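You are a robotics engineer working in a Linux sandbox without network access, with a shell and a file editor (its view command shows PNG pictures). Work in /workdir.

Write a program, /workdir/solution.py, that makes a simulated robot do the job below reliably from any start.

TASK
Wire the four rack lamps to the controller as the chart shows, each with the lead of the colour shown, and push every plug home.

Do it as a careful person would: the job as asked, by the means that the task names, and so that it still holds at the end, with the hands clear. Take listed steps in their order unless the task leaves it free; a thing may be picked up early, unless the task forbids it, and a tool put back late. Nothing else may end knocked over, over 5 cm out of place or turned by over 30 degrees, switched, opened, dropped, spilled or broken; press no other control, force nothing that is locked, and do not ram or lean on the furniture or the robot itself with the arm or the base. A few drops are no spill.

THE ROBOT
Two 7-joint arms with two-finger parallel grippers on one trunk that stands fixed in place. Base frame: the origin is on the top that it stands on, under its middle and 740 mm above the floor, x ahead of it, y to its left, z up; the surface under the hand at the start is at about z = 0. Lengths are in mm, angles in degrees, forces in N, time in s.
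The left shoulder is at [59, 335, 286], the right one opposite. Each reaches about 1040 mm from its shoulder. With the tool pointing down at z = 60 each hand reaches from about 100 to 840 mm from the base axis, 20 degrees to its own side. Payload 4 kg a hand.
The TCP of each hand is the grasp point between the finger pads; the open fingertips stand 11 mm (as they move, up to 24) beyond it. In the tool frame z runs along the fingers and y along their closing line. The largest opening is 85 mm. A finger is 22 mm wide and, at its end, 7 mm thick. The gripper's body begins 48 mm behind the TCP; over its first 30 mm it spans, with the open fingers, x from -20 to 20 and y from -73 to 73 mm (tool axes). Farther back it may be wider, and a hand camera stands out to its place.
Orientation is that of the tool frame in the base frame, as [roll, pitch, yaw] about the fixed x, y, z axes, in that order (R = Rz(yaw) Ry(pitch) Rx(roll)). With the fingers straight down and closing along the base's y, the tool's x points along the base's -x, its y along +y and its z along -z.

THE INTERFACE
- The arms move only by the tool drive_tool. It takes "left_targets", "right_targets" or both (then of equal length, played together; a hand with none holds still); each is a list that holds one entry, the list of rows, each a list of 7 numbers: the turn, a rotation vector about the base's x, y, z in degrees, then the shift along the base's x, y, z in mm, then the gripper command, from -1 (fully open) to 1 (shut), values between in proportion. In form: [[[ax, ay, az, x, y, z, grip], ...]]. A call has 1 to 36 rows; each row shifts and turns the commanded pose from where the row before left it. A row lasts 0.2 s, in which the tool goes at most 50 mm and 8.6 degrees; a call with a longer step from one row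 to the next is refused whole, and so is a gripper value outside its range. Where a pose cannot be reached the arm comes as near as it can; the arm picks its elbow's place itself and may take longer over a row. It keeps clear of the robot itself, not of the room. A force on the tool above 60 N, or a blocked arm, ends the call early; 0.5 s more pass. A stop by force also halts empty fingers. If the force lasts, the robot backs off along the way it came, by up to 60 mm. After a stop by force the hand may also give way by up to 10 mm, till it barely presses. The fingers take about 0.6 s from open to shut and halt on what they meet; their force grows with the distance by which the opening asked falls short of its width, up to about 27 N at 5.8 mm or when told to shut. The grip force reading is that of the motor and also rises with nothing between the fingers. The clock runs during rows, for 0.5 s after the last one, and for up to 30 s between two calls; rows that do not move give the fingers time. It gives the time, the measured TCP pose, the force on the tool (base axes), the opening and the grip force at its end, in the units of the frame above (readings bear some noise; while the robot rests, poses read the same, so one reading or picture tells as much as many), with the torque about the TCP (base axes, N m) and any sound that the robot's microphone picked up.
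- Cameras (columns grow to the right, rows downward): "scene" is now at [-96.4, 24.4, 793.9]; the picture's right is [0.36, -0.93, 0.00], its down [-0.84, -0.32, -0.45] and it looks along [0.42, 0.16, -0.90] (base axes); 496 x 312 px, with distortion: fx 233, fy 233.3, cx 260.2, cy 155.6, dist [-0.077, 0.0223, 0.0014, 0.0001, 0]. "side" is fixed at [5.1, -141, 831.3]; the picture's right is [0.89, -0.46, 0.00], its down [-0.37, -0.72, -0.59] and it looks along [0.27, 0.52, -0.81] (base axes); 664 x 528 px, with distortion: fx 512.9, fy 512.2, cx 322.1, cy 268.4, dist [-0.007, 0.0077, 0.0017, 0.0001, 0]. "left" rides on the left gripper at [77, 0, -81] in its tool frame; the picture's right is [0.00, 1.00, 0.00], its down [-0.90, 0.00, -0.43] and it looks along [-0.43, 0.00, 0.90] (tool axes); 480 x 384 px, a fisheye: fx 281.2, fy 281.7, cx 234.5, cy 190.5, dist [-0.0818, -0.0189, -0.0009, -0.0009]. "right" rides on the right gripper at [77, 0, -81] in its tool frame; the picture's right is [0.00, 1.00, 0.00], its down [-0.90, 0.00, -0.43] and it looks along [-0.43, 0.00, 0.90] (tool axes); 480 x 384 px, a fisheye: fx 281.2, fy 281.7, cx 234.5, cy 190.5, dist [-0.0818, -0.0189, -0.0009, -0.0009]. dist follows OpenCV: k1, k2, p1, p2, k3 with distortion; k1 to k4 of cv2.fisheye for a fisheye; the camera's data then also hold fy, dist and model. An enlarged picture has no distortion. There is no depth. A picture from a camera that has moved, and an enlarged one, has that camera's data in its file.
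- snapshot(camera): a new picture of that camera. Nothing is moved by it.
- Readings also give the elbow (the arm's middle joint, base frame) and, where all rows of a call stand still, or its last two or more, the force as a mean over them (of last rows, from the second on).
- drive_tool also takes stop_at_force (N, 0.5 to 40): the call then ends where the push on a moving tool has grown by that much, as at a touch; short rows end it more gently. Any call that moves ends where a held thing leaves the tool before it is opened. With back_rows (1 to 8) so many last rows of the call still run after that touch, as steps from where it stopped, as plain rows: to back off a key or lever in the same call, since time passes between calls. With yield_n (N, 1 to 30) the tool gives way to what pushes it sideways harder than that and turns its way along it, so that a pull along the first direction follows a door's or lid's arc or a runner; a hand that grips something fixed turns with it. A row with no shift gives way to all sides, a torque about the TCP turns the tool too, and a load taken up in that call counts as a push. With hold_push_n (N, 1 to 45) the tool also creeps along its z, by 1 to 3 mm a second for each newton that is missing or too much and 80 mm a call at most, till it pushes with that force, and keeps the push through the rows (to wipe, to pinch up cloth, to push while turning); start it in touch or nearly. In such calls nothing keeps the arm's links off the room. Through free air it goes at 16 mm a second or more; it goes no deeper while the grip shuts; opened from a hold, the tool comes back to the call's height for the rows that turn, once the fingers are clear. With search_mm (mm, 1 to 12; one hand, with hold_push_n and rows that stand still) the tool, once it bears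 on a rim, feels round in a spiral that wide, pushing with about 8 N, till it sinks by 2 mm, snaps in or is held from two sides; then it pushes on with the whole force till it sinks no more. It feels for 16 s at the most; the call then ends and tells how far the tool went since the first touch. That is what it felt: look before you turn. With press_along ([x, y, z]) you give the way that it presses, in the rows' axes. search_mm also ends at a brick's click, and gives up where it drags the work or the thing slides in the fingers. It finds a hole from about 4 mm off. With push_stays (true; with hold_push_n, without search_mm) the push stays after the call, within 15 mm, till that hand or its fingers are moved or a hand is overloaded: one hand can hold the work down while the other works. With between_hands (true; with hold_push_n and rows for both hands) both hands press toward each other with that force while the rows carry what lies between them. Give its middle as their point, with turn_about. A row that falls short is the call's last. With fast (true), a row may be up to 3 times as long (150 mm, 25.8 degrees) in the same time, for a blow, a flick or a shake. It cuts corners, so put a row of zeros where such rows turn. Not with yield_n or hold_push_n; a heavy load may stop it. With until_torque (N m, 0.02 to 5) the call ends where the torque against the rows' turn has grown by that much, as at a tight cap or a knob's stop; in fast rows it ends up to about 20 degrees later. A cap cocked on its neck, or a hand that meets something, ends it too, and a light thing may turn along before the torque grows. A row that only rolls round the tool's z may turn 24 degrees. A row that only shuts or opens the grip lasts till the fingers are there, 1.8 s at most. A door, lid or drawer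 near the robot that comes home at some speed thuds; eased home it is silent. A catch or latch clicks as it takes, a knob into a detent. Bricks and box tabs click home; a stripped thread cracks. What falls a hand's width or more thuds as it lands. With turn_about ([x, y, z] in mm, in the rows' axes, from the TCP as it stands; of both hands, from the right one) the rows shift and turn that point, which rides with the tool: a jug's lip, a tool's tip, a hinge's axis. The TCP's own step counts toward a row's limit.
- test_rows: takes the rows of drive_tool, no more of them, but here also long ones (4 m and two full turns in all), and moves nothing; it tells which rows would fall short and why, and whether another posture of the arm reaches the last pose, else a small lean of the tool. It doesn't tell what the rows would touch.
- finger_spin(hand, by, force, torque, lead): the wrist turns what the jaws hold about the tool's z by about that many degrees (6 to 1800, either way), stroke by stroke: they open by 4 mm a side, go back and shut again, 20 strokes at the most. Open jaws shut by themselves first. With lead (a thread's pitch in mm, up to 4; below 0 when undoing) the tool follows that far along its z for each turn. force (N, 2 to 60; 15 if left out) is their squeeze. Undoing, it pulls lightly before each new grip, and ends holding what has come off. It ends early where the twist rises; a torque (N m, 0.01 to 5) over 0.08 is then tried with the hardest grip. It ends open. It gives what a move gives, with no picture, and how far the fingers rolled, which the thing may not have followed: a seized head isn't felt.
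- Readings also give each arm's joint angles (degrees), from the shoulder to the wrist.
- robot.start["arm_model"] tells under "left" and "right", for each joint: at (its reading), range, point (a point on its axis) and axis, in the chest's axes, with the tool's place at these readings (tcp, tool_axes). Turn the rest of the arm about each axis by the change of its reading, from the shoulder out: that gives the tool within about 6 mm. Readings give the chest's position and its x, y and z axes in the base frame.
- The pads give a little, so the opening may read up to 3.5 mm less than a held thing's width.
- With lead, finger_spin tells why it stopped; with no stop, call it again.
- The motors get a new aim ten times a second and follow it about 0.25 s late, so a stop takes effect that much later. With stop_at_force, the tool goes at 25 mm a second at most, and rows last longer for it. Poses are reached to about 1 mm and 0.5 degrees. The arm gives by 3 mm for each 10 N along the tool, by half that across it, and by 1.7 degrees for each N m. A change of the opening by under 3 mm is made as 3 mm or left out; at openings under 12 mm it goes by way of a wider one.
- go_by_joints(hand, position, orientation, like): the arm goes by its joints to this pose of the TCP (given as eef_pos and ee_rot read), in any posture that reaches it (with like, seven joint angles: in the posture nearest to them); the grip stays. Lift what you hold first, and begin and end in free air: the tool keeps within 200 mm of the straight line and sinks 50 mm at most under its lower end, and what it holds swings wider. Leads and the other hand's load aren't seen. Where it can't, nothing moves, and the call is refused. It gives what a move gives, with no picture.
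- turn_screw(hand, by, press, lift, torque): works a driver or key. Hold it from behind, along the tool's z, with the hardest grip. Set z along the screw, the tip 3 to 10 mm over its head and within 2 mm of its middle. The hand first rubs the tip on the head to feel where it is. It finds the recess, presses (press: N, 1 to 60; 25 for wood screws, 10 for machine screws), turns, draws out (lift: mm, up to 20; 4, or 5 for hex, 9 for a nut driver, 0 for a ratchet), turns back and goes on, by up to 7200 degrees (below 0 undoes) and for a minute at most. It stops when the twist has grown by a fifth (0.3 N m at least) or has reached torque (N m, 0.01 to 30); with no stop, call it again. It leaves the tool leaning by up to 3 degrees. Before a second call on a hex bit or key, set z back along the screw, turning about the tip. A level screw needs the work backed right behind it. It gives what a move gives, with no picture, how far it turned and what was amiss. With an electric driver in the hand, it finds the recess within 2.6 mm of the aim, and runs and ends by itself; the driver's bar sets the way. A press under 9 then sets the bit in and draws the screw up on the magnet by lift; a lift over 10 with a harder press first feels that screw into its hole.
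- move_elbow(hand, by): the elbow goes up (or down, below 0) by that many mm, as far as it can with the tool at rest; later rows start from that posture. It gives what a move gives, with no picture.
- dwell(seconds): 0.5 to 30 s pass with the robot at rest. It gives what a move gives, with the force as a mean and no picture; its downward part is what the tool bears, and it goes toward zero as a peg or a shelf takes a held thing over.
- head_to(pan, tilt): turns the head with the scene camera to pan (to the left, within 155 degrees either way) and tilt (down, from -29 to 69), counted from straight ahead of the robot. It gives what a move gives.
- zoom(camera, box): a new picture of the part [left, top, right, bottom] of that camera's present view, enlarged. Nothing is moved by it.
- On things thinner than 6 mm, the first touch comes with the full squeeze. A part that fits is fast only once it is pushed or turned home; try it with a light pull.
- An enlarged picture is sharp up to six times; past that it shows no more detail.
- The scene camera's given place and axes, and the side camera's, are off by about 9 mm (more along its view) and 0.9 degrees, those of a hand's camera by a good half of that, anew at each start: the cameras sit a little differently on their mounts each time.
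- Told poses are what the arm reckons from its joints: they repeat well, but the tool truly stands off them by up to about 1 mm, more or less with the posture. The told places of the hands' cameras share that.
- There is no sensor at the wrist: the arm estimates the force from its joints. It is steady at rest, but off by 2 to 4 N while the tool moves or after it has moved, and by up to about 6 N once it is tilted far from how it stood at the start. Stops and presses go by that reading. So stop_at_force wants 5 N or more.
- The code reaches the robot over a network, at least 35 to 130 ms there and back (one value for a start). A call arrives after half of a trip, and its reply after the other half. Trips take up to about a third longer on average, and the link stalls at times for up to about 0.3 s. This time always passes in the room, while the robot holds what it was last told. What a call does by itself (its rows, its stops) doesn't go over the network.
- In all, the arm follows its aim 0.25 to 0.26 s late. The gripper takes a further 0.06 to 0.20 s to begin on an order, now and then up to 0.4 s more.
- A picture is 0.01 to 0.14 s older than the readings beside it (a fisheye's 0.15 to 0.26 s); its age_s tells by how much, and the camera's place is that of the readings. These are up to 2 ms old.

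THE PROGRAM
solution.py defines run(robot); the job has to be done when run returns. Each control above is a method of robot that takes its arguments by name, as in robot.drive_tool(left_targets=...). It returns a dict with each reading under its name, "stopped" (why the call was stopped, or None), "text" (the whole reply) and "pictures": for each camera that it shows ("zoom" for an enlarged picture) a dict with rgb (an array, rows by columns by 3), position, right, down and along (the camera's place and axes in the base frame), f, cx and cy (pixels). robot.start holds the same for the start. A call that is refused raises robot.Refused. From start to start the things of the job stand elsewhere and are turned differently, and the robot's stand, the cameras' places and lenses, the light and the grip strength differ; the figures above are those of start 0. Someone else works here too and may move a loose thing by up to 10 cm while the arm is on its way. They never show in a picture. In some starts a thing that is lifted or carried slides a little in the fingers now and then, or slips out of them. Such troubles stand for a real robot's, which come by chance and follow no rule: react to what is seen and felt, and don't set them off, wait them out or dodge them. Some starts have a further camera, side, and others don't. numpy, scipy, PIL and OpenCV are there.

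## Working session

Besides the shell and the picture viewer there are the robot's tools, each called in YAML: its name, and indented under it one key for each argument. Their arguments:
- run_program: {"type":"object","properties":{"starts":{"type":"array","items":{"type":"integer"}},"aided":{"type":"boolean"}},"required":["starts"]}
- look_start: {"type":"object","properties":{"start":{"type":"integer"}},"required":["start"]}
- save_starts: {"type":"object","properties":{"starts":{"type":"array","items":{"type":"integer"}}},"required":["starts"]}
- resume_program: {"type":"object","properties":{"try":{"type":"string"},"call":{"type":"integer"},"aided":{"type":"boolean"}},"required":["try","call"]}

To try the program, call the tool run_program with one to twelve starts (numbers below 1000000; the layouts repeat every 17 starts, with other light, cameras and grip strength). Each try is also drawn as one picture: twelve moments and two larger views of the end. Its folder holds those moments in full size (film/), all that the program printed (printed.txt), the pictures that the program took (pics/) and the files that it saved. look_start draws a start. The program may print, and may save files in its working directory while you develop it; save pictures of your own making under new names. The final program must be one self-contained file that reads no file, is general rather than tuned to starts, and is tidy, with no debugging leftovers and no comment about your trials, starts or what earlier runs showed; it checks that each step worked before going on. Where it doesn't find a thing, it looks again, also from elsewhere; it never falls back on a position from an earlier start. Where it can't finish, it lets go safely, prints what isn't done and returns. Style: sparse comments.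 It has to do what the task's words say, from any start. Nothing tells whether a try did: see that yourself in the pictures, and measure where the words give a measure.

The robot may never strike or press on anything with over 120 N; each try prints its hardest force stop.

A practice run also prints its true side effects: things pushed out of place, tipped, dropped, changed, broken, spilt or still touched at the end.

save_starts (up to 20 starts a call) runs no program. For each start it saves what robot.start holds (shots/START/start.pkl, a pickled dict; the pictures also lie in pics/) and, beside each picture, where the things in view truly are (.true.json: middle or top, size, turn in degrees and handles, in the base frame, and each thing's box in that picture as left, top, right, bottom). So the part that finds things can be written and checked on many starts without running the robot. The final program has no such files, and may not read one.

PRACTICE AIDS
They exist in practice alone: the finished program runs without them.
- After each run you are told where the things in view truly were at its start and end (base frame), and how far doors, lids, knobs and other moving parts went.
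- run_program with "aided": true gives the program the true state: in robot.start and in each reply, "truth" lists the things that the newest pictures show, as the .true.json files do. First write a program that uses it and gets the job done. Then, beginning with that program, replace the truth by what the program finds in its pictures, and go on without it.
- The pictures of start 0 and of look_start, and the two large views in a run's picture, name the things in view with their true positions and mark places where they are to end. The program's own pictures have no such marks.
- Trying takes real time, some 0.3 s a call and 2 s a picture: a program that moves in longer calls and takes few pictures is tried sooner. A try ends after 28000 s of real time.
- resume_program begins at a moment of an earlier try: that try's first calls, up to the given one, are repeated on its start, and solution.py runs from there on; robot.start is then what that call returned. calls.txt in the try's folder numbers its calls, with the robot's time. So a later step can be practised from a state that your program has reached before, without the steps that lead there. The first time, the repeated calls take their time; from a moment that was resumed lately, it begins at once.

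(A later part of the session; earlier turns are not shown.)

```bash
cd /workdir && cat src/d_plugs.py src/f_grasp.py
```

```text
# ---------------------------------------------------------------- plugs and cords

def chroma(rgb):
    rgb = rgb + 12 * BENCH_COLOUR
    return rgb / rgb.sum(axis=-1, keepdims=True)


def colour_shares(rgb, bench):
    """How much of each lead's colour a pixel holds: 0 on the bench and on grey, 1 on the lead."""
    off = chroma(rgb.astype(np.float32) * (BENCH_COLOUR / bench * bench.sum())) - BENCH_COLOUR
    shares = {}
    for name, colour in COLOURS.items():
        way = colour - BENCH_COLOUR
        along = off @ unit(way)
        across = np.sqrt(np.maximum((off ** 2).sum(axis=-1) - along ** 2, 0))
        stray = np.maximum(across - 0.2 * along - 0.035, 0)
        shares[name] = np.clip((along - 4 * stray) / np.linalg.norm(way), 0, 1).astype(np.float32)
    return shares


def bench_colour(view):
    pixels = cv2.blur(view.rgb, (3, 3))[::3, ::3].reshape(-1, 3).astype(float)
    pixels = chroma(pixels[pixels.sum(axis=1) > 180])
    colour = BENCH_COLOUR
    for radius in (0.05, 0.035, 0.025):
        near = pixels[np.linalg.norm(pixels - colour, axis=1) < radius]
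        colour = np.median(near, axis=0) if len(near) > 200 else colour
    return colour


def ring(x, radius):
    a = np.radians(np.arange(0, 360, 15))
    return np.column_stack([np.full(len(a), x), radius * np.cos(a), radius * np.sin(a)])


def plug_parts():
    """Corner points of the plug's convex parts."""
    corners = np.array(list(itertools.product((-1, 1), repeat=3)))
    octant = unit(np.array([c for c in itertools.product(range(4), repeat=3) if sum(c) == 3], float))
    back = -BODY[0] / 2 - RELIEF_LENGTH
    return {"body": np.vstack([c * (BODY / 2 - BODY_ROUNDING + BODY_ROUNDING * octant) for c in corners]),
            "relief": np.vstack([ring(-BODY[0] / 2, RELIEF_RADII[0]), ring(back, RELIEF_RADII[1])]),
            "nose": corners * NOSE / 2 + [BODY[0] / 2 + NOSE[0] / 2, 0, 0],
            "cord": np.vstack([ring(back, CORD_RADIUS), ring(back - 10, CORD_RADIUS)])}


def plug_pattern(heading, sight):
    """Weights for matching a plug on a map with 1 mm pixels, seen along the given direction."""
    masks = {}
    for name, points in plug_parts().items():
        points = points @ axes(heading).T
        flat = points[:, :2] - points[:, 2:] * sight[:2] / sight[2]
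        hull = cv2.convexHull(np.round((flat[:, ::-1] + 42) * 16).astype(np.int32))
        masks[name] = cv2.fillConvexPoly(np.zeros((85, 85), np.uint8), hull, 1, shift=4)
    coloured = masks["body"] | masks["relief"]
    if axes(heading)[:, 0] @ sight < 0:
        coloured &= ~masks["nose"]
    inner = cv2.erode(coloured, np.ones((2, 2)))
    around = cv2.dilate(coloured, np.ones((9, 9))) & ~cv2.dilate(coloured | masks["cord"], np.ones((2, 2)))
    weights = inner + 0.5 * (masks["cord"] & ~inner) - 0.5 * around - 0.7 * (masks["nose"] & ~coloured)
    return (weights / weights[weights > 0].sum()).astype(np.float32)


def match_plug(view, share, near, reach, headings=range(0, 360, 8)):
    """The best-matching pose of a lying plug near a place, and its score."""
    span = np.arange(-reach - 42, reach + 43)
    x, y = np.meshgrid(near[0] + span, near[1] + span, indexing="ij")
    patch = np.minimum(view.sample(share, np.dstack([x, y, np.full(x.shape, near[2])])) / 0.7, 1)
    best = (None, -1.0)
    for heading in headings:
        score = cv2.matchTemplate(patch, plug_pattern(heading, near - view.pose.p), cv2.TM_CCORR)
        if score.max() > best[1]:
            i, j = np.unravel_index(score.argmax(), score.shape)
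            best = Pose(near + [i - reach, j - reach, 0], axes(heading)), float(score.max())
    return best


def outline(view, pose):
    """Points of the plug's coloured outline in its own frame, and the outward normals in the picture."""
    hulls = {}
    for name, points in plug_parts().items():
        uv = view.project(pose.to_world(points))
        order = cv2.convexHull(uv.astype(np.float32), returnPoints=False)[:, 0]
        side = np.roll(uv[order], -1, axis=0) - uv[order]
        hulls[name] = points[order], uv[order], unit(side[:, ::-1] * [1, -1]), np.linalg.norm(side, axis=1)
    mm = view.focal[0] / view.pose.to_local(pose.p)[2]
    nose_in_front = pose.to_local(view.pose.p)[0] > BODY[0] / 2
    found = []
    for name, others in (("body", ["relief", "cord"] + ["nose"] * int(nose_in_front)), ("relief", ["body", "cord"])):
        corners, _, normals, lengths = hulls[name]
        ends = np.cumsum(lengths)
        at = np.arange(0, ends[-1], 0.7 * mm)
        k = np.searchsorted(ends, at)
        part = ((ends[k] - at) / lengths[k])[:, None]
        points = corners[k] * part + np.roll(corners, -1, axis=0)[k] * (1 - part)
        uv = view.project(pose.to_world(points))
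        free = view.sees(pose.to_world(points), 3)
        for other in others:
            free &= ((uv[:, None] - hulls[other][1]) * hulls[other][2]).sum(axis=2).max(axis=1) > 0.7 * mm
        found.append((points[free], normals[k][free]))
    return *map(np.vstack, zip(*found)), mm


def find_edges(view, share, pose, reach):
    """Where the picture shows the outline: model points, their normals and pixels, and weights."""
    points, normals, mm = outline(view, pose)
    uv = view.project(pose.to_world(points))
    steps = np.arange(-reach - 0.6, reach + 0.61, 0.1)
    grid = uv[:, None] + normals[:, None] * steps[:, None] * mm
    profiles = ndimage.map_coordinates(share, [grid[..., 1], grid[..., 0]], order=1, mode="nearest")
    fall = -ndimage.gaussian_filter1d(profiles, max(2.5, 12 / mm), axis=1, order=1) * max(6.5, 32 / mm)
    fall *= 1 - 0.5 * (steps / steps[-1]) ** 2
    shifts = steps[0] + 0.1 * np.array([peak_place(f) for f in fall])
    return points, normals / mm, uv + normals * shifts[:, None] * mm, np.clip(fall.max(axis=1) / 0.25, 0, 1) ** 2


def fit_plug(sights, prior, spread, start=None, reaches=(4.0, 2.5, 1.5, 1.0, 1.0)):
    """Fits the plug's outline to (view, share) pairs. Gives the pose and the share of the outline that fits.

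    spread tells how far the pose may lie from the prior, along and about the prior's axes.
    """
    def pose_at(x):
        return prior @ Pose(x[:3], turn(x[3:6]))

    def misses(x):
        pose = pose_at(x)
        return np.concatenate([((view.project(pose.to_world(points)) - uv) * normals).sum(axis=1) + x[6]
                               for (view, _), (points, normals, uv, _) in zip(sights, edges)])

    offset = prior.inverse() @ (start or prior)
    x, spread = np.r_[offset.p, rotvec(offset.R), 0.0], np.r_[spread, 0.1]
    for reach in reaches:
        edges = [find_edges(view, share, pose_at(x), reach) for view, share in sights]
        strength = np.concatenate([e[3] for e in edges])
        if len(strength) < 30:
            return prior, 0.0
        for _ in range(4):
            miss = misses(x)
            J = np.column_stack([(misses(x + d) - miss) / 1e-3 for d in 1e-3 * np.eye(7)])
            weights = strength / (1 + (miss / (0.25 * reach)) ** 2) ** 2 / (0.35 * reach) ** 2
            x = x - np.linalg.solve(J.T * weights @ J + np.diag(spread ** -2.0), J.T * weights @ miss + x / spread ** 2)
    return pose_at(x), float(np.mean(strength * (np.abs(misses(x)) < 0.45)))


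def silhouette(view, pose, margin):
    """Mask of the pixels that a plug covers."""
    mask = np.zeros(view.rgb.shape[:2], np.uint8)
    for points in plug_parts().values():
        uv = np.clip(view.project(pose.to_world(points)), -5000, 5000)
        cv2.fillConvexPoly(mask, cv2.convexHull(np.round(uv).astype(np.int32)), 1)
    size = 2 * round(min(margin * view.focal[0] / np.linalg.norm(pose.p - view.pose.p), 30)) + 1
    return cv2.dilate(mask, np.ones((size, size))) > 0


class Sight:
    """A view with the leads' colours picked out."""

    def __init__(self, view, bench):
        self.view, self.shares = view, colour_shares(view.rgb, bench)
        self.leads = np.max(list(self.shares.values()), axis=0)

    def read(self, image, points):
        points = np.asarray(points)
        return self.view.sample(image, points.reshape(-1, points.shape[-2], 3)).reshape(points.shape[:-1])

    def plugs(self, colour, low, high):
        """Likely plugs on the bench between two corners, the best first."""
        x, y = np.meshgrid(np.arange(low[0], high[0], 2.0), np.arange(low[1], high[1], 2.0), indexing="ij")
        points = np.dstack([x, y, np.full(x.shape, BODY[2] / 2)])
        thick = cv2.blur(self.read(self.shares[colour], points), (6, 6))
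        found = []
        for _ in range(8):
            i, j = np.unravel_index(thick.argmax(), thick.shape)
            if thick[i, j] < 0.35:
                break
            thick[max(i - 7, 0):i + 8, max(j - 7, 0):j + 8] = 0
            pose, score = match_plug(self.view, self.shares[colour], points[i, j], 12)
            if score > 0.45:
                found.append(Plug(colour, pose, self, score))
        return distinct(found)

    def follow_cord(self, colour, start, length=260.0):
        """Frames along a cord from the start on, each with its x pointing back along it."""
        frames, lost = [start], 0
        turns = np.arange(-40, 41, 8.0)
        while len(frames) * CORD_STEP < length and lost < 5:
            here = frames[-1]
            ways = -np.array([axes(here.heading + t)[:, 0] for t in turns])
            scores = self.read(self.shares[colour], here.p + ways[:, None] * np.arange(3, 17.0)[:, None]).mean(axis=1)
            k = np.argmax(scores * (1 - (turns / 90) ** 2)) if scores.max() > 0.15 else len(turns) // 2
            lost = lost + 1 if scores.max() < 0.15 else 0
            height = max(CORD_RADIUS, here.p[2] - 0.6)
            frames.append(Pose(here.p + CORD_STEP * ways[k], axes(here.heading + turns[k])).at_height(height))
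        return frames[:len(frames) - lost]

    def centre_on_cord(self, colour, frame, reach):
        """The frame moved aside and turned to lie on its cord, and how well the cord shows there."""
        options = [frame @ Pose(np.array([0, aside, 0.0]), axes(angle))
                   for aside in np.arange(-reach, reach + 0.1, 0.5) for angle in range(-24, 25, 6)]
        strip = [(x, y, 0) for x in range(-12, 13, 3) for y in (-1.5, 0, 1.5)]
        scores = self.read(self.shares[colour], [option.to_world(strip) for option in options]).mean(axis=1)
        best = np.argmax(scores - 0.01 * np.array([np.linalg.norm(option.p - frame.p) for option in options]))
        return options[best], float(scores[best])


@dataclass(eq=False)
class Plug:
    colour: str
    pose: Pose
    sight: Sight
    score: float


def distinct(plugs):
    kept = []
    for plug in sorted(plugs, key=lambda p: -p.score):
        if all(np.linalg.norm(plug.pose.p - other.pose.p) > 13 for other in kept):
            kept.append(plug)
    return kept
# ---------------------------------------------------------------- grasps

@dataclass
class Grasp:
    hand: Pose
    held: Pose
    opening: float
    cost: float
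    behind: float = 0.0

    @property
    def approach(self):
        """Where the hand looks from, where it looks again, and where it grips."""
        near = self.hand.shifted(-self.hand.R[:, 2] * 32)
        return [near.shifted(33 * UP), near, self.hand]

    def upright_at(self, pose):
        """The hand, fingers straight down, that has the held thing at this place and heading."""
        R = hand_axes(pose.heading - heading_of(FINGERS_DOWN @ self.held.R[:, 0]))
        return Pose(pose.p - R @ self.held.p, R)


def plug_in_hand(along, tilt, depth):
    R = hand_axes(0, tilt)
    return Pose(np.array([along, 0, 0]) - R[:, 2] * depth, R).inverse()


def patch(xs, ys, z):
    return np.array([(x, y, z) for x in xs for y in ys], float)


def tip_drop(R, opening):
    """How far the lowest corner of the fingertips lies under the TCP."""
    return 24.2 * -R[2, 2] + 11 * abs(R[2, 0]) + (opening / 2 + 7) * abs(R[2, 1])


def free_way(room, hand, opening, boxes):
    poses = [hand.shifted(-hand.R[:, 2] * back) for back in (0, 15, 40)]
    return float(room.clearance(np.vstack([p.to_world(hand_outline(opening)) for p in poses]), boxes))


def plug_clutter(plug):
    return plug.sight.leads * ~(silhouette(plug.sight.view, plug.pose, 2.0) & (plug.sight.shares[plug.colour] > 0.1))


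def is_covered(plug):
    """Whether another lead's cord runs over the plug."""
    others = np.max([share for colour, share in plug.sight.shares.items() if colour != plug.colour], axis=0)
    top = plug.pose.to_world(patch(np.arange(-20, 15, 1.0), np.arange(-4, 4.1, 1.0), 8))
    return float((plug.sight.read(others, top) > 0.3).mean()) > 0.05


def body_grasps(room, plug, boxes):
    """Ways to take a plug by the sides of its body, the best first."""
    pitch = np.degrees(np.arcsin(plug.pose.R[2, 0]))
    level, clutter = Pose(plug.pose.p, axes(plug.pose.heading, pitch)), plug_clutter(plug)
    grasps = []
    for along, opening in itertools.product((-5, -9, 0), (31, 24)):
        beside = np.arange(9.5, opening / 2 + 8.1, 1.0)
        swept = level.to_world(patch(along + np.arange(-11, 11.1, 1.0), np.r_[beside, -beside], 0)) * [1, 1, 0] + 4 * UP
        cords = min((plug.sight.read(clutter, swept) > 0.3).mean() / 0.04, 1.0)
        for tilt, lean, floor in itertools.product((12, 6, 22, 32, -5, -20), (0, -7, 7, -14, 14, -21, 21), (1.5, 5.2)):
            R = level.R @ hand_axes(0, tilt, lean)
            middle = level.to_world([along, 0, 0])
            depth = max(18.5, (floor - 0.08 * abs(lean) + tip_drop(R, opening) - middle[2]) / -R[2, 2])
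            cost = ((along + 5) / 8) ** 2 + (31 - opening) / 10 + abs(tilt - 12) / 8 + (lean / 10) ** 2
            cost += max(depth - 21, 0) ** 2 / 8 + (cords * (2 if floor > 5 else 20))
            if depth < 27 and cost < 20:
                grasps.append(Grasp(Pose(middle - R[:, 2] * depth, R), plug_in_hand(along, tilt, depth), opening, cost))
    grasps.sort(key=lambda grasp: grasp.cost)
    kept, tried = [], set()
    for grasp in grasps:
        attitude = grasp.hand.R.tobytes()
        if len(kept) < 24 and attitude not in tried and free_way(room, grasp.hand, grasp.opening, boxes) > 2.5:
            tried.add(attitude)
            kept.append(grasp)
    return kept


def pinch(frame, backwards, tilt, lean, behind, cost):
    R = hand_axes(frame.heading + 180 * backwards, tilt, lean)
    hand = Pose(frame.p - R[:, 2] * (0.2 + tip_drop(R, 6) - frame.p[2]) / -R[2, 2], R)
    return Grasp(hand, hand.inverse() @ frame, 20.0, cost, behind)


def cord_grasps(room, sight, colour, frames, boxes):
    """Ways to pinch a cord, given as frames from its plug on, the best first."""
    grasps = []
    beside = np.arange(6.5, 18.1, 1.0)
    for k, frame in list(enumerate(frames))[3::2]:
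        frame, seen = sight.centre_on_cord(colour, frame, 3.0)
        swept = frame.to_world(patch(np.arange(-13, 13.1, 1.0), np.r_[beside, -beside], 0))
        cords = (sight.read(sight.leads, swept) > 0.3).mean()
        behind = BODY[0] / 2 + RELIEF_LENGTH + k * CORD_STEP
        if seen < 0.3 or cords > 0.15:
            continue
        for backwards in (False, True):
            options = [pinch(frame, backwards, tilt, lean, behind, behind / 30 + 60 * cords + tilt / 15 + abs(lean) / 4)
                       for lean in (0, -8, 8) for tilt in (0, 15)]
            grasps += itertools.islice((g for g in options if free_way(room, g.hand, g.opening, boxes) > 4), 1)
    return sorted(grasps, key=lambda grasp: grasp.cost)
```

```bash
cd /workdir && cat src/e_survey.py && cat lg.sh lib.py dv.py t10.py
```

```text
# ---------------------------------------------------------------- survey

@dataclass(eq=False)
class Box:
    """A lamp or the controller; its frame lies between its sockets."""
    name: str
    pose: Pose
    count: int
    measured: bool = False


@dataclass(eq=False)
class Socket:
    box: Box
    index: int
    colour: str = ""
    number: np.ndarray = None
    plugged: bool = False

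    @property
    def framed(self):
        return self.box.count > 1

    @property
    def pose(self):
        return self.box.pose.shifted(self.box.pose.R[:, 1] * PORT_PITCH * ((self.box.count - 1) / 2 - self.index))

    @property
    def home(self):
        """The pose of a plug that is pushed home."""
        return self.plug_at(NOSE[0])

    def plug_at(self, depth):
        return self.pose.shifted(self.pose.R[:, 0] * (depth - TIP))

    def __str__(self):
        return f"port {self.index + 1} from the left" if self.framed else self.box.name


class Station:
    """The robot and the row of boxes: finds the sockets, calibrates the cameras on them and reads the chart."""

    # Heading, tilt, and how far the TCP stands back from a box, aside and above it.
    LOOKS = [(0, 10, 70, 0, 130), (0, 8, 40, 0, 75), (45, 5, 55, 0, 90), (20, 30, 40, 0, 60), (-25, 5, 45, 0, 85),
             (0, 8, 40, 50, 90), (0, 8, 40, -50, 90)]

    def __init__(self, robot):
        self.link, self.room = Link(robot), Room()
        self.head = Head(self.link)
        self.arms = [Arm(self.link, self.room, side) for side in ("left", "right")]
        self.boxes, self.sockets, self.sightings = [], [], []
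        self.middle = 100.0
        self.bench = {}
        self.working = list(self.arms)

    def use(self, arm=None):
        """Parks every other arm."""
        for other in self.working:
            if other is not arm:
                y = max(430, self.middle + 330) if other.side == "left" else -430
                other.park(np.array([460.0, y, 390.0]))
        self.working = [arm] if arm else []

    def face_bench(self):
        self.head.turn_to(0.7 * heading_of([450, self.middle]), 58)

    def survey(self):
        self.find_row()
        for arm in self.arms:
            self.measure_side(arm)
        for box, arm in itertools.product(self.boxes, self.arms):
            if not box.measured:
                self.inspect(arm, box, self.LOOKS[:3])
        if not all(box.measured for box in self.boxes):
            raise Trouble("not every socket was found")
        self.sightings = [(arm, picture, s, centre_socket(View(picture, arm.mount_error), s.pose, pixel))
                          for arm, picture, s, pixel in self.sightings]
        self.adjust()
        self.fill_room(0.0)
        self.use()
        self.calibrate_head()
        self.assign_colours()

    def find_row(self):
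        domes = find_domes(self.head.view)
        for pan, tilt in ((10, 56), (30, 56), (-15, 56), (10, 42)):
            if len(domes) != 4:
                self.use()
                self.head.turn_to(pan, tilt)
                domes = find_domes(self.head.view)
        if len(domes) != 4:
            raise Trouble("the four lamps were not found")
        domes = np.array(sorted(domes, key=lambda p: -p[1]))
        R = axes(heading_of(domes[0] - domes[3]) - 90)
        faces = [Pose(p - R[:, 0] * LAMP_WIDTH / 2, R).at_height(SOCKET_HEIGHT) for p in domes]
        self.boxes = [Box(f"lamp {k + 1} from the left", face, 1) for k, face in enumerate(faces)]
        self.boxes.insert(2, Box("the controller", Pose((faces[1].p + faces[2].p) / 2, R), 4))
        self.sockets = [Socket(box, k) for box in self.boxes for k in range(box.count)]
        self.fill_room(20.0)

    def fill_room(self, doubt):
        room, row = self.room, self.boxes[2].pose.at_height(0)
        self.middle = row.p[1]
        room.front, room.left_bound, room.boxes = row.p[0] - doubt, max(550, self.boxes[0].pose.p[1] + 235), []
        for box in self.boxes:
            width = LAMP_WIDTH if box.count == 1 else CONTROLLER_WIDTH
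            middle = box.pose.at_height(0).shifted(row.R[:, 0] * LAMP_WIDTH / 2)
            room.boxes.append((middle, np.array([LAMP_WIDTH / 2, width / 2, BOX_HEIGHT]) + doubt))
            if box.count == 1:
                room.boxes.append((middle, np.array([21.0, 21.0, DOME_HEIGHT + 25]) + doubt))
        beyond = self.boxes[-1].pose.at_height(0).shifted(row.R[:, 1] * -290)
        room.boxes.append((beyond, np.array([300.0, 200.0, 70.0])))

    def viewpoint(self, arm, box, look):
        heading, tilt, back, aside, up = look
        heading = box.pose.heading + (heading if arm.side == "left" else -heading)
        return Pose(box.pose.p + axes(heading) @ [-back, aside, up], hand_axes(heading, tilt))

    def measure_side(self, arm):
        """Calibrates the arm's camera on the innermost box that it reaches, and measures the boxes beyond."""
        calibrated = False
        for box in self.boxes[2::-1] if arm.side == "left" else self.boxes[2:]:
            if calibrated:
                self.inspect(arm, box, self.LOOKS[:1]) and self.inspect(arm, box, self.LOOKS[1:2])
            elif arm.spans([self.viewpoint(arm, box, look) for look in self.LOOKS[:4]]):
                calibrated = self.inspect(arm, box, self.LOOKS[:5] if box.count > 1 else self.LOOKS) >= 4

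    def inspect(self, arm, box, looks):
        """Sights a box's sockets from several places. Tells how many of the looks found them."""
        sockets, good = [s for s in self.sockets if s.box is box], 0
        for look in looks:
            target = self.viewpoint(arm, box, look)
            if arm.least_cost([target]) > NO_WAY / 2:
                continue
            self.use(arm)
            if np.linalg.norm(arm.aim.p - target.p) > 150 or arm.way_cost([target]) > 8:
                arm.travel([target])
            arm.go(target, rest=2)
            rough = not (box.measured and arm.mount_error.any())
            half = np.array([0, PORT_PITCH * (box.count - 1) / 2 + 30 + 25 * rough, 45 + 15 * rough])
            view = arm.look(box_corners(box.pose, half))
            if rough:
                places = discover_sockets(view, box.pose, box.count > 1, box.count, half[1])
                pixels = [] if places is None else view.project(places)
            else:
                pixels = [sight_socket(view, s.pose, s.framed, (16, 22)) for s in sockets]
            seen = [(arm, view.picture, s, pixel) for s, pixel in zip(sockets, pixels) if pixel is not None]
            if seen:
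                self.sightings += seen
                box.measured, good = True, good + 1
                self.adjust()
        return good

    def adjust(self):
        """Fits the boxes' places and the errors of both hand cameras to all sightings."""
        views = [View(picture) for _, picture, _, _ in self.sightings]
        guesses = np.array([box.pose.p[:2] for box in self.boxes])

        def misses(x):
            for arm, error in zip(self.arms, x[:12].reshape(2, 6)):
                arm.mount_error = error
            for box, place in zip(self.boxes, x[14:].reshape(-1, 2)):
                box.pose = Pose(np.r_[place, x[12]], axes(x[13]))
            known = [box.pose.p for box in self.boxes if box.measured]
            off_line = (known - np.mean(known, axis=0)) @ axes(x[13])[:, 0]
            parts = [x[:12] / np.tile([4, 4, 9, 0.6, 0.6, 0.6], 2), [(x[12] - SOCKET_HEIGHT) / 0.3, x[13] / 5],
                     (x[14:] - guesses.ravel()) / 100, off_line]
            for view, (arm, _, socket, pixel) in zip(views, self.sightings):
                view.correct(arm.mount_error)
                depth = view.pose.to_local(socket.pose.p)[2]
                parts.append((view.project(socket.pose.p) - pixel) * depth / view.focal / 0.3)
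            return np.concatenate(parts)

        start = np.r_[*(arm.mount_error for arm in self.arms), SOCKET_HEIGHT, self.boxes[2].pose.heading, guesses.ravel()]
        rough = optimize.least_squares(misses, start, max_nfev=5).x
        misses(optimize.least_squares(misses, rough, loss="soft_l1", f_scale=3.0, max_nfev=10).x)

    def calibrate_head(self):
        """Corrects the scene camera by the lamps' domes, whose places are now known."""
        self.face_bench()
        lamps = [box.pose for box in self.boxes if box.count == 1]
        domes = np.array([lamp.to_world([LAMP_WIDTH / 2, 0, DOME_HEIGHT - SOCKET_HEIGHT]) for lamp in lamps])
        view = self.head.look(np.vstack([domes + [0, 0, 60], domes - [250, 0, DOME_HEIGHT]]), 15)
        self.bench["head"] = bench_colour(view)
        found = np.reshape(find_domes(view), (-1, 3))
        distance = np.linalg.norm(found[:, None] - domes, axis=2)
        good = distance.min(axis=1) < 60
        if good.sum() < 3:
            raise Trouble("the lamps are hidden from the head camera")
        pixels, places = view.project(found[good]), domes[distance.argmin(axis=1)[good]]

        def misses(error):
            view.correct(error)
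            return np.r_[error / [7, 7, 14, 0.9, 0.9, 0.9], (view.at_height(pixels, DOME_HEIGHT) - places).ravel()]

        self.head.mount_error = optimize.least_squares(misses, np.zeros(6)).x

    def assign_colours(self):
        """Reads the chart and matches its numbers with those over the sockets."""
        groups = [[s for s in self.sockets if s.framed == framed] for framed in (True, False)]
        for socket in self.sockets:
            views = [View(picture, arm.mount_error) for arm, picture, s, _ in self.sightings if s is socket]
            glyphs = [g for g in (read_number(view, socket.pose, socket.framed) for view in views) if g is not None]
            socket.number = unit(np.median(glyphs, axis=0)) if glyphs else None
        behind = self.boxes[2].pose.at_height(140) @ Pose(np.array([200.0, 0, 0]), np.eye(3))
        for pan, tilt in ((None, None), (0, 45), (20, 40), (-20, 40)):
            if pan is not None:
                self.head.turn_to(heading_of(behind.p) + pan, tilt)
            wide = self.head.look(box_corners(behind, [110, 340, 140]))
            bars = find_bars(wide, self.bench["head"])
            if len(bars) < len(COLOURS):
                continue
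            ends = np.vstack([(bar - bar.mean(axis=0)) * 3.3 + bar.mean(axis=0) for bar in bars.values()])
            close = self.head.look(wide.pose.p + 900 * wide.rays(ends), 8)
            for rows in filter(None, (read_chart(view, self.bench["head"]) for view in (close, wide))):
                orders = [pair_up([words[k] for words in rows.values()], [s.number for s in group])
                          for k, group in enumerate(groups)]
                if all(orders):
                    for group, order in zip(groups, orders):
                        for colour, k in zip(rows, order):
                            group[k].colour = colour
                    return self.face_bench() if pan is not None else None
        raise Trouble("the chart could not be read")
#!/bin/bash
# lg.sh run  -> high-level log
sed 's/array//g; s/np.float64//g; s/ from the left//g; s/  */ /g' runs/$1/log.txt | grep -v -E "^ #[0-9]+ (dr|go|zoom|snap|head)[^!]*$" | cut -c1-${2:-220}
import glob,sys
exec(''.join(open(f).read() for f in sorted(glob.glob('/workdir/src/[a-w]_*.py'))))
from dv import *
def draw(view,pose,col=(255,0,255),img=None,k=2):
    im=cv2.resize(view.rgb,None,fx=k,fy=k,interpolation=cv2.INTER_CUBIC) if img is None else img
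    pts,_,_=outline(view,pose)
    for u in (view.project(pose.to_world(pts))+.5)*k-.5: cv2.circle(im,tuple(np.round(u*16).astype(int)),16,col,-1,cv2.LINE_AA,4)
    N=plug_parts()['nose']
    for u in (view.project(pose.to_world(N))+.5)*k-.5: cv2.circle(im,tuple(np.round(u*16).astype(int)),32,(0,255,255),-1,cv2.LINE_AA,4)
    return im
def desc(p): return np.r_[p.p,Rotation.from_matrix(p.R).as_euler('ZYX',degrees=True)].round(2)
import pickle,glob,cv2,numpy as np
np.set_printoptions(precision=2,suppress=True,linewidth=200)
def load(f):
    d=pickle.load(open(f,'rb')); d['picture']['rgb']=np.ascontiguousarray(cv2.imdecode(d['picture']['rgb'],1)[...,::-1]); d['file']=f; return d
def loadrun(r): return [load(f) for f in sorted(glob.glob(f'runs/{r}/p[0-9]*.pkl'))]
def show(ims,cols=3,size=None,out='v/m.png'):
    from mont import mont
    mont([np.ascontiguousarray(i[...,::-1]) if i.ndim==3 else np.dstack([i]*3) for i in ims],out,cols,size)
from lib import *
import re,sys
def hand(d):
    st=d['state']; s=d['camera']
    return Pose(np.array(st[s+'_eef_pos']),Rotation.from_euler('xyz',st[s+'_ee_rot'],degrees=True).as_matrix())
def inhand(run):
    out=[]; last=None; col=None; g=None
    for l in open(f'runs/{run}/log.txt'):
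        m=re.match(r'\s+#(\d+) zoom',l)
        if m: last=int(m[1])
        if l.startswith(('PLUG IN','LEAD')): col=l.split()[2 if l[0]=='P' else 1]
        if l.startswith('  held'): out.append((last,col))
    return out
if __name__=='__main__':
    ims=[]
    for n,col in inhand('008_start3')[:16:1]:
        d=load(f'runs/008_start3/p{n:03d}.pkl'); v=View(d['picture'],d['err'])
        T=[t for t in d['truth'] if t['name']==col+' plug']; t=min(T,key=lambda t:np.linalg.norm(np.array(t['centre'])-hand(d).p))
        print(n,col,v.size,t['centre'],t['tilt'],t['foot_top_z'],hand(d).to_local(t['centre']))
        ims.append(v.rgb[::-1,::-1])
    show([ims[k] for k in (0,1,2,3,4,5,9,10,11,12,14,15)],6,266)
```

```bash
cd /workdir && ./lg.sh 008_start4 200 | head -90; echo ------; ./lg.sh 008_start12 200 | head -70
```

```text
SURVEY [('blue', ([422.6, 436.3, 44.9])), ('red', ([422.8, 310.5, 44.9])), ('red', ([420.7, 177.4, 44.9])), ('yellow', ([420.5, 129.4, 44.9])), ('blue', ([420.4, 81.4, 44.9])), ('green', ([420.3, 33.4
PLUGS [('red', ([222.5, 50.4, 64. ]), 0.88), ('red', ([183.5, 65.4, 64. ]), 0.88), ('yellow', ([285.5, 194.4, -88. ]), 0.91), ('yellow', ([242.5, 194.4, -88. ]), 0.91), ('blue', ([374.5, -50.6, 80. ])
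LEAD blue [(([416.5, -54.6, 80. ]), False, []), (([374.5, -50.6, 80. ]), False, [(3.9), (4.1), (4.6), (5.2), (5.2), (6.2), (6.5), (7.5), (7.8), (8.4), (9.0), (9.8)])]
TOW 44 [((212.0), (7.1)), ((212.0), (7.1)), ((200.0), (8.7)), ((200.0), (8.7)), ((248.0), (9.3)), ((224.0), (9.5)), ((224.0), (9.5)), ((236.0), (10.9))] 12
 choose 9.2 left
 tow left 212.0 [ 360.3 -258. 24.4 -116. 0. -180. ] to [325.5 -94.6 7. 23.7 0. 0. ]
 cord [ 356.7 -256.2 2.2 64. 0. 0. ] 0.99
 grip gap 3.2 42.4
PLUGS [('red', ([220.5, 46.4, 56. ]), 0.9), ('red', ([184.5, 67.4, 64. ]), 0.9), ('yellow', ([285.5, 194.4, -88. ]), 0.91), ('yellow', ([242.5, 194.4, -88. ]), 0.91), ('blue', ([ 331.5, -104.6, 24. ])
LEAD green [(([376.5, 184.4, -88. ]), False, [(3.9), (4.1), (5.2), (7.5), (7.8), (7.9), (8.4), (9.0)]), (([334.5, 180.4, -88. ]), False, [(0.0), (0.8), (1.1), (1.1), (1.4), (1.4), (1.6), (2.1), (2.7),
 choose 6.3 right
PLUG IN green port 4 right [370.4 191.7 30.3 90.5 5.8 165.9]
 locate [372.8 183.8 6.7 -84.5 0.9 -0.2] 0.94 1.0
 options 7 5.4 ((3.9), ([366.6, 190.3, 29.3, 94. , 4.9, 165.9]))
 locate [372.9 183.7 6.7 -84.7 0.8 -0.7] 0.98 1.0
 options 7 5.4 ((3.9), ([366.7, 190.2, 29.3, 93.9, 5. , 165.9]))
 grip gap 15.6 42.6
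 held [ 1.6 0.1 -2. 0.2 -3. -1.1] 0.99 gap 15.6
 held [ 0.1 0.2 -1.4 0. -5.3 0.3] 0.98 gap 15.2
 mouth True [ 0.01 -0.19 0.02]
 push 3 3.1 0.1 []
 push 6 4.9 2.6 []
 push 9 6.0 6.7 []
 push 12 6.7 10.5 []
 push 15 7.7 13.2 []
 push 18 7.8 17.5 []
 push 21 9.0 21.2 []
 push 24 9.0 25.8 []
 push 27 9.1 28.9 []
 push 30 9.2 33.1 []
 check port 4 [-5.4 0.9 -0. -0.9 0.4 -0.2] 1.0
PLUGS [('red', ([220.5, 47.4, 56. ]), 0.91), ('red', ([184.5, 67.4, 64. ]), 0.9), ('yellow', ([284.5, 194.4, -88. ]), 0.93), ('yellow', ([242.5, 194.4, -88. ]), 0.91), ('blue', ([ 331.5, -104.6, 24. ]
LEAD green [(([ 413.5, 33.4, -160. ]), False, []), (([351.5, -8.6, -64. ]), False, [(0.0), (0.8), (1.1), (1.3), (1.4), (1.6), (2.5), (2.7), (3.8), (3.8), (3.9), (4.1), (4.1), (4.6), (5.2), (6.2), (7.5
TOW 5 [] 12
>>> Trying again: the green lead cannot be taken anywhere.
PLUGS [('red', ([220.5, 46.4, 56. ]), 0.9), ('red', ([184.5, 67.4, 64. ]), 0.9), ('yellow', ([284.5, 194.4, -88. ]), 0.93), ('yellow', ([242.5, 194.4, -88. ]), 0.91), ('blue', ([ 331.5, -104.6, 24. ])
LEAD green [(([351.5, -8.6, -64. ]), False, [(0.0), (0.8), (1.1), (1.3), (1.4), (1.6), (2.5), (2.7), (3.8), (3.8), (3.9), (4.1), (4.1), (4.6), (5.2), (6.2), (7.5), (7.6), (7.6), (7.8), (8.4), (9.0), (
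 choose 0.5 right
PLUG IN green port 4 right [347.4 -0.2 27.5 116. 12. 180. ]
 locate [347.7 -9.3 6.1 -68.2 -0.3 0.5] 0.94 1.0
 options 23 1.6 ((0.0), ([344.1, -0.5, 27.5, 111.8, 12.3, 180. ]))
 locate [347.7 -9.8 5.6 -68.4 -1.1 0.3] 0.98 1.0
 options 23 3.2 ((1.6), ([343.2, -5.9, 29.6, 110.1, 13. , 172.8]))
 grip gap 15.6 42.9
 held [ 0.5 0.1 -2.1 -0. -0.6 -0.6] 0.99 gap 14.8
 #136 dr r t=225 [363.5, 33.4, 75.1] [179, 12, 180] F [-1.2, 0.4, 3.7] g 15.2 q [26, 46, -48, 106, 60, 50, 74] !! ["stopped in row 4 (right hand): the force on the tool changed by as much as was asked
>>> Trying again: the lead caught on something.
 #138 dr r t=229 [329.9, 33.1, 32.1] [179, 12, -180] F [-1.1, 2.8, 3.3] g 15.2 q [32, 48, -43, 111, 66, 45, 63] !! ["stopped in row 2 (right hand): the force on the tool changed by as much as was aske
PLUGS [('red', ([220.5, 47.4, 56. ]), 0.91), ('red', ([184.5, 67.4, 64. ]), 0.9), ('yellow', ([282.5, 194.4, -88. ]), 0.93), ('yellow', ([241.5, 194.4, -96. ]), 0.89), ('blue', ([ 331.5, -104.6, 24. ]
LEAD green [(([392.5, -35.6, -56. ]), False, [(3.8), (3.9), (4.1), (5.2), (5.5), (7.5), (7.8), (7.9), (8.4), (9.0)]), (([337.5, 30.4, -8. ]), False, [(0.0), (0.8), (1.1), (1.1), (1.4), (1.4), (1.6), (
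 choose 5.1 right
PLUG IN green port 4 right [383.5 -32.6 30.3 122.5 5.8 165.9]
 locate [387.8 -35.2 6.4 -58.8 1.1 -1. ] 0.95 1.0
 options 10 4.9 ((3.7), ([379.3, -32.1, 30.1, 119.7, 4.8, 166. ]))
 locate [388. -35.2 7. -59. 0.7 -1. ] 0.96 1.0
 options 11 4.8 ((3.8), ([379.3, -31.9, 30.2, 119.6, 5.2, 165.9]))
 grip gap 16.0 42.6
 held [ 0.9 -0. -2.2 0.4 -1.2 -0.9] 0.81 gap 15.6
 held [ 0.3 0.3 -0.3 0.2 -2.7 -0.8] 0.95 gap 15.6
 mouth True [ 0.13 -0.03 0.16]
 push 3 2.8 -0.0 []
 push 6 5.2 2.4 []
 push 9 5.3 7.2 []
 push 12 5.3 10.5 []
 push 15 5.3 14.8 []
 push 18 5.7 19.6 []
 push 21 5.8 22.4 []
 push 24 5.9 26.7 []
 push 27 7.6 25.9 []
 push 30 11.3 29.3 []
 push 33 11.4 33.8 []
 check port 4 [-4.9 1. -0.1 -0.8 0.2 -0.3] 1.0
PLUGS [('red', ([220.5, 46.4, 56. ]), 0.9), ('red', ([184.5, 67.4, 64. ]), 0.9), ('yellow', ([244.5, 194.4, -88. ]), 0.86), ('yellow', ([266.5, 195.4, -96. ]), 0.85), ('blue', ([ 331.5, -104.6, 24. ])
LEAD green [(([ 414.5, 33.4, -160. ]), False, []), (([286.5, -36.6, -64. ]), False, [(0.0), (0.8), (1.1), (1.1), (1.4), (1.4), (1.6), (2.1), (2.7), (2.7), (3.8), (3.8), (3.9), (3.9), (4.1), (4.1), (4.
TOW 5 [] 12
>>> Trying again: the green lead cannot be taken anywhere.
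PLUGS [('red', ([184.5, 67.4, 64. ]), 0.9), ('red', ([220.5, 46.4, 56. ]), 0.9), ('yellow', ([244.5, 194.4, -88. ]), 0.87), ('yellow', ([266.5, 195.4, -96. ]), 0.85), ('blue', ([ 331.5, -104.6, 24. ])
LEAD green [(([ 414.5, 33.4, -160. ]), False, []), (([286.5, -36.6, -64. ]), False, [(0.0), (0.8), (1.1), (1.1), (1.4), (1.4), (1.6), (2.1), (2.7), (2.7), (3.8), (3.8), (3.9), (3.9), (4.1), (4.1), (4.
TOW 5 [] 12
>>> Trying again: the green lead cannot be taken anywhere.
PLUGS [('red', ([220.5, 46.4, 56. ]), 0.91), ('red', ([184.5, 67.4, 64. ]), 0.9), ('yellow', ([244.5, 194.4, -88. ]), 0.87), ('yellow', ([266.5, 195.4, -96. ]), 0.85), ('blue', ([ 331.5, -104.6, 24. ]
LEAD blue [(([ 331.5, -104.6, 24. ]), False, []), (([322.5, -91.6, 24. ]), False, [])]
TOW 42 [((140.0), (4.7)), ((140.0), (4.7)), ((128.0), (4.7)), ((128.0), (4.7)), ((152.0), (5.1)), ((152.0), (5.1)), ((164.0), (5.5)), ((164.0), (5.5))] 12
 choose 6.6 left
 tow left 140.0 [ 203.6 -161. 24.4 -156. 0. -180. ] to [259.5 -69.6 7. -25.9 0. 0. ]
 cord [ 203.2 -160.1 2.2 24. 0. 0. ] 0.98
 grip gap 3.6 42.7
PLUGS [('yellow', ([244.5, 194.4, -88. ]), 0.87), ('yellow', ([266.5, 195.4, -96. ]), 0.85), ('blue', ([252.5, -84.6, -32. ]), 0.79), ('blue', ([ 70.5, -66.6, -152. ]), 0.55)]
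LEAD yellow [(([266.5, 195.4, -96. ]), False, []), (([244.5, 194.4, -88. ]), False, [])]
TOW 44 [((80.0), (2.7)), ((80.0), (2.7)), ((92.0), (3.1)), ((92.0), (3.1)), ((104.0), (3.5)), ((104.0), (3.5)), ((116.0), (3.9)), ((116.0), (3.9))] 12
------
SURVEY [('blue', ([421.9, 334.8, 44.9])), ('red', ([421.1, 210. , 44.9])), ('red', ([421.4, 76.9, 44.9])), ('yellow', ([421.4, 28.9, 44.9])), ('blue', ([421.3, -19.1, 44.9])), ('green', ([421.3, -67.1
PLUGS [('red', ([204.4, -69.1, 72. ]), 0.91), ('red', ([244.4, -81.1, 72. ]), 0.91), ('yellow', ([212.4, 95.9, -88. ]), 0.92), ('yellow', ([245.4, 108.9, -64. ]), 0.92), ('blue', ([371.4, -68.1, 64. ]
LEAD blue [(([408.4, -88.1, 64. ]), False, []), (([371.4, -68.1, 64. ]), False, [(1.1), (1.6), (2.2), (3.8), (3.8), (3.9), (4.1), (4.1), (5.2), (7.5), (7.6), (7.6), (7.8), (8.4), (9.0)])]
TOW 44 [((68.0), (4.3)), ((68.0), (4.3)), ((104.0), (4.5)), ((140.0), (4.7)), ((140.0), (4.7)), ((116.0), (4.9)), ((92.0), (5.1)), ((92.0), (5.1))] 12
 choose 6.3 left
 tow left 68.0 [ 374.1 -146.4 25.6 -124. -0. -172. ] to [326.4 -70.1 7. -12.4 0. 0. ]
 cord [ 372.2 -145.1 2.8 56. 0. 0. ] 0.97
 grip gap 3.5 33.0
 #69 dr l t=112 [261.0, -52.5, 31.9] [-173, 0, 168] F [-0.6, 0.2, 1.8] g 3.5 q [50, 39, -12, 114, 7, 22, 126] !! ["stopped in row 5 (left hand): the force on the tool changed by as much as was asked; 
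PLUGS [('red', ([204.4, -69.1, 72. ]), 0.92), ('red', ([246.4, -83.1, 56. ]), 0.77), ('yellow', ([212.4, 95.9, -88. ]), 0.92), ('yellow', ([245.4, 108.9, -64. ]), 0.92), ('blue', ([333.4, -59.1, 0. ])
LEAD green [(([365.4, 105.9, -64. ]), False, [(0.7), (1.4), (1.5), (1.5), (2.0), (2.0), (2.3), (3.1), (3.6), (3.6), (4.0), (4.3), (4.4), (5.1), (5.3), (5.3), (7.6), (7.8), (7.9), (9.0), (10.0)]), (([3
 choose 2.7 left
PLUG IN green port 4 left [362.3 112.3 26.7 116. 6. 180. ]
 locate [361.6 105.2 6.6 -67.3 0.6 0.3] 0.93 1.0
 options 20 2.7 ((1.4), ([359. , 111.6, 26.6, 112.7, 5.4, 180. ]))
 locate [361.7 104.9 6.4 -67.4 -0.1 0.2] 0.97 1.0
 options 20 2.7 ((1.4), ([358.9, 111.4, 26.7, 112.6, 6.1, 180. ]))
 grip gap 14.8 33.1
 held [ 1.7 0.4 -2.1 0.1 -3.3 -0.1] 0.98 gap 14.8
 held [ 0.2 -1.1 -0.5 0.2 -2.1 0.3] 0.99 gap 15.2
 mouth True [-0.06 -0.8 -0.06]
 push 3 3.9 -1.0 []
 push 6 5.6 0.5 []
 push 9 7.0 3.3 []
 push 12 8.1 6.4 []
 push 15 10.0 8.5 []
 push 18 10.0 12.7 []
 push 21 10.1 17.2 []
 push 24 10.1 21.4 []
 push 27 10.4 25.2 []
 push 30 11.0 28.0 []
 #106 dr l t=170 [406.3, -67.3, 64.8] [180, -1, 180] F [-20.7, 2.3, 1.1] g 15.2 q [33, 48, -27, 86, -155, -52, -68] !! ['heard: snap']
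 push 33 18.4 20.1 ['heard: snap']
 check port 4 [ 1.4 -0.4 0.2 0.3 -0.5 -1. ] 0.97
PLUGS [('red', ([204.4, -69.1, 72. ]), 0.92), ('red', ([246.4, -83.1, 56. ]), 0.77), ('yellow', ([211.4, 95.9, -88. ]), 0.86), ('yellow', ([232.4, 98.9, -80. ]), 0.83), ('blue', ([333.4, -59.1, 0. ]),
LEAD green [(([383.4, -5.1, -8. ]), False, [])]
TOW 44 [((92.0), (3.1)), ((92.0), (3.1)), ((104.0), (3.5)), ((104.0), (3.5)), ((116.0), (3.9)), ((116.0), (3.9)), ((128.0), (4.3)), ((128.0), (4.3))] 12
 choose 3.4 left
 tow left 92.0 [294.6 17.5 24.4 156. 0. 180. ] to [282.4 -20.1 7. 8.4 0. 0. ]
 cord [294.2 16.6 2.2 -24. 0. 0. ] 0.97
 grip gap 0.0 32.7
>>> Trying again: the fingers did not close on what they should.
PLUGS [('red', ([204.4, -69.1, 72. ]), 0.92), ('red', ([246.4, -83.1, 56. ]), 0.77), ('yellow', ([212.4, 95.9, -88. ]), 0.86), ('yellow', ([232.4, 98.9, -80. ]), 0.83), ('blue', ([332.4, -59.1, 0. ]),
LEAD green [(([381.4, -9.1, -8. ]), False, [])]
TOW 44 [((104.0), (3.5)), ((104.0), (3.5)), ((116.0), (3.9)), ((116.0), (3.9)), ((92.0), (4.0)), ((92.0), (4.0)), ((128.0), (4.3)), ((128.0), (4.3))] 12
 choose 4.0 left
 tow left 104.0 [281.8 17.1 24.4 148. 0. 180. ] to [260.4 -20.1 7. 5.2 0. 0. ]
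 cord [281.1 15.8 2.3 -26. 0. 0. ] 0.97
 grip gap 3.5 32.9
PLUGS [('red', ([196.4, -80.1, 80. ]), 0.57), ('yellow', ([212.4, 95.9, -88. ]), 0.85), ('yellow', ([231.4, 98.9, -80. ]), 0.83), ('blue', ([ 217.4, -154.1, 64. ]), 0.59), ('blue', ([ 212.4, -178.1, -
LEAD green [(([145.4, -32.1, 168. ]), False, [(0.2), (1.0), (1.3), (1.3), (1.6), (1.6), (1.9), (2.4), (2.9), (2.9), (4.0), (4.0), (4.2), (4.2), (4.4), (4.4), (4.4), (4.5), (5.4), (5.4), (6.4), (6.4), 
 choose 4.5 right
PLUG IN green lamp 4 right [156.2 -34.4 26.7 -12. 6. 180. ]
 locate [152.2 -30. 7.9 164.3 -0. 2.8] 0.4 0.25
>>> Trying again: the green plug is not where it was.
PLUGS [('red', ([203.4, -69.1, 72. ]), 0.87), ('yellow', ([212.4, 95.9, -88. ]), 0.85), ('yellow', ([231.4, 98.9, -80. ]), 0.83), ('blue', ([ 212.4, -178.1, -104. ]), 0.56), ('blue', ([ 224.4, -139.1,
LEAD green [(([146.4, -33.1, 168. ]), False, [(0.2), (1.0), (1.3), (1.3), (1.6), (1.6), (1.9), (2.4), (2.9), (2.9), (4.0), (4.0), (4.2), (4.2), (4.4), (4.4), (4.4), (4.5), (5.4), (5.4), (6.4), (6.4), 
 choose 3.0 right
PLUG IN green lamp 4 right [157.2 -35.4 26.7 -12. 6. 180. ]
 locate [152.3 -30.8 7.9 166.9 0.6 -6.6] 0.4 0.28
>>> Trying again: the green plug is not where it was.
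PLUGS [('red', ([203.4, -69.1, 72. ]), 0.89), ('red', ([200.4, -91.1, -88. ]), 0.54), ('yellow', ([212.4, 95.9, -88. ]), 0.85), ('yellow', ([231.4, 98.9, -80. ]), 0.83), ('blue', ([ 212.4, -177.1, -10
LEAD green [(([146.4, -33.1, 168. ]), False, [])]
TOW 11 [] 12
>>> Trying again: the green lead cannot be taken anywhere.
PLUGS [('red', ([203.4, -69.1, 72. ]), 0.89), ('red', ([200.4, -91.1, -88. ]), 0.54), ('yellow', ([212.4, 95.9, -88. ]), 0.85), ('yellow', ([231.4, 98.9, -80. ]), 0.83), ('blue', ([ 212.4, -177.1, -10
LEAD yellow [(([231.4, 98.9, -80. ]), False, []), (([212.4, 95.9, -88. ]), False, [])]
TOW 44 [((80.0), (2.9)), ((80.0), (2.9)), ((92.0), (3.1)), ((92.0), (3.1)), ((164.0), (5.5)), ((164.0), (5.5)), ((176.0), (5.9)), ((176.0), (5.9))] 12
 choose 3.2 right
 tow right 80.0 [215. 177.1 24.4 100. 0. 180. ] to [ 260.4 154.9 7. -117.4 0. 0. ]
```

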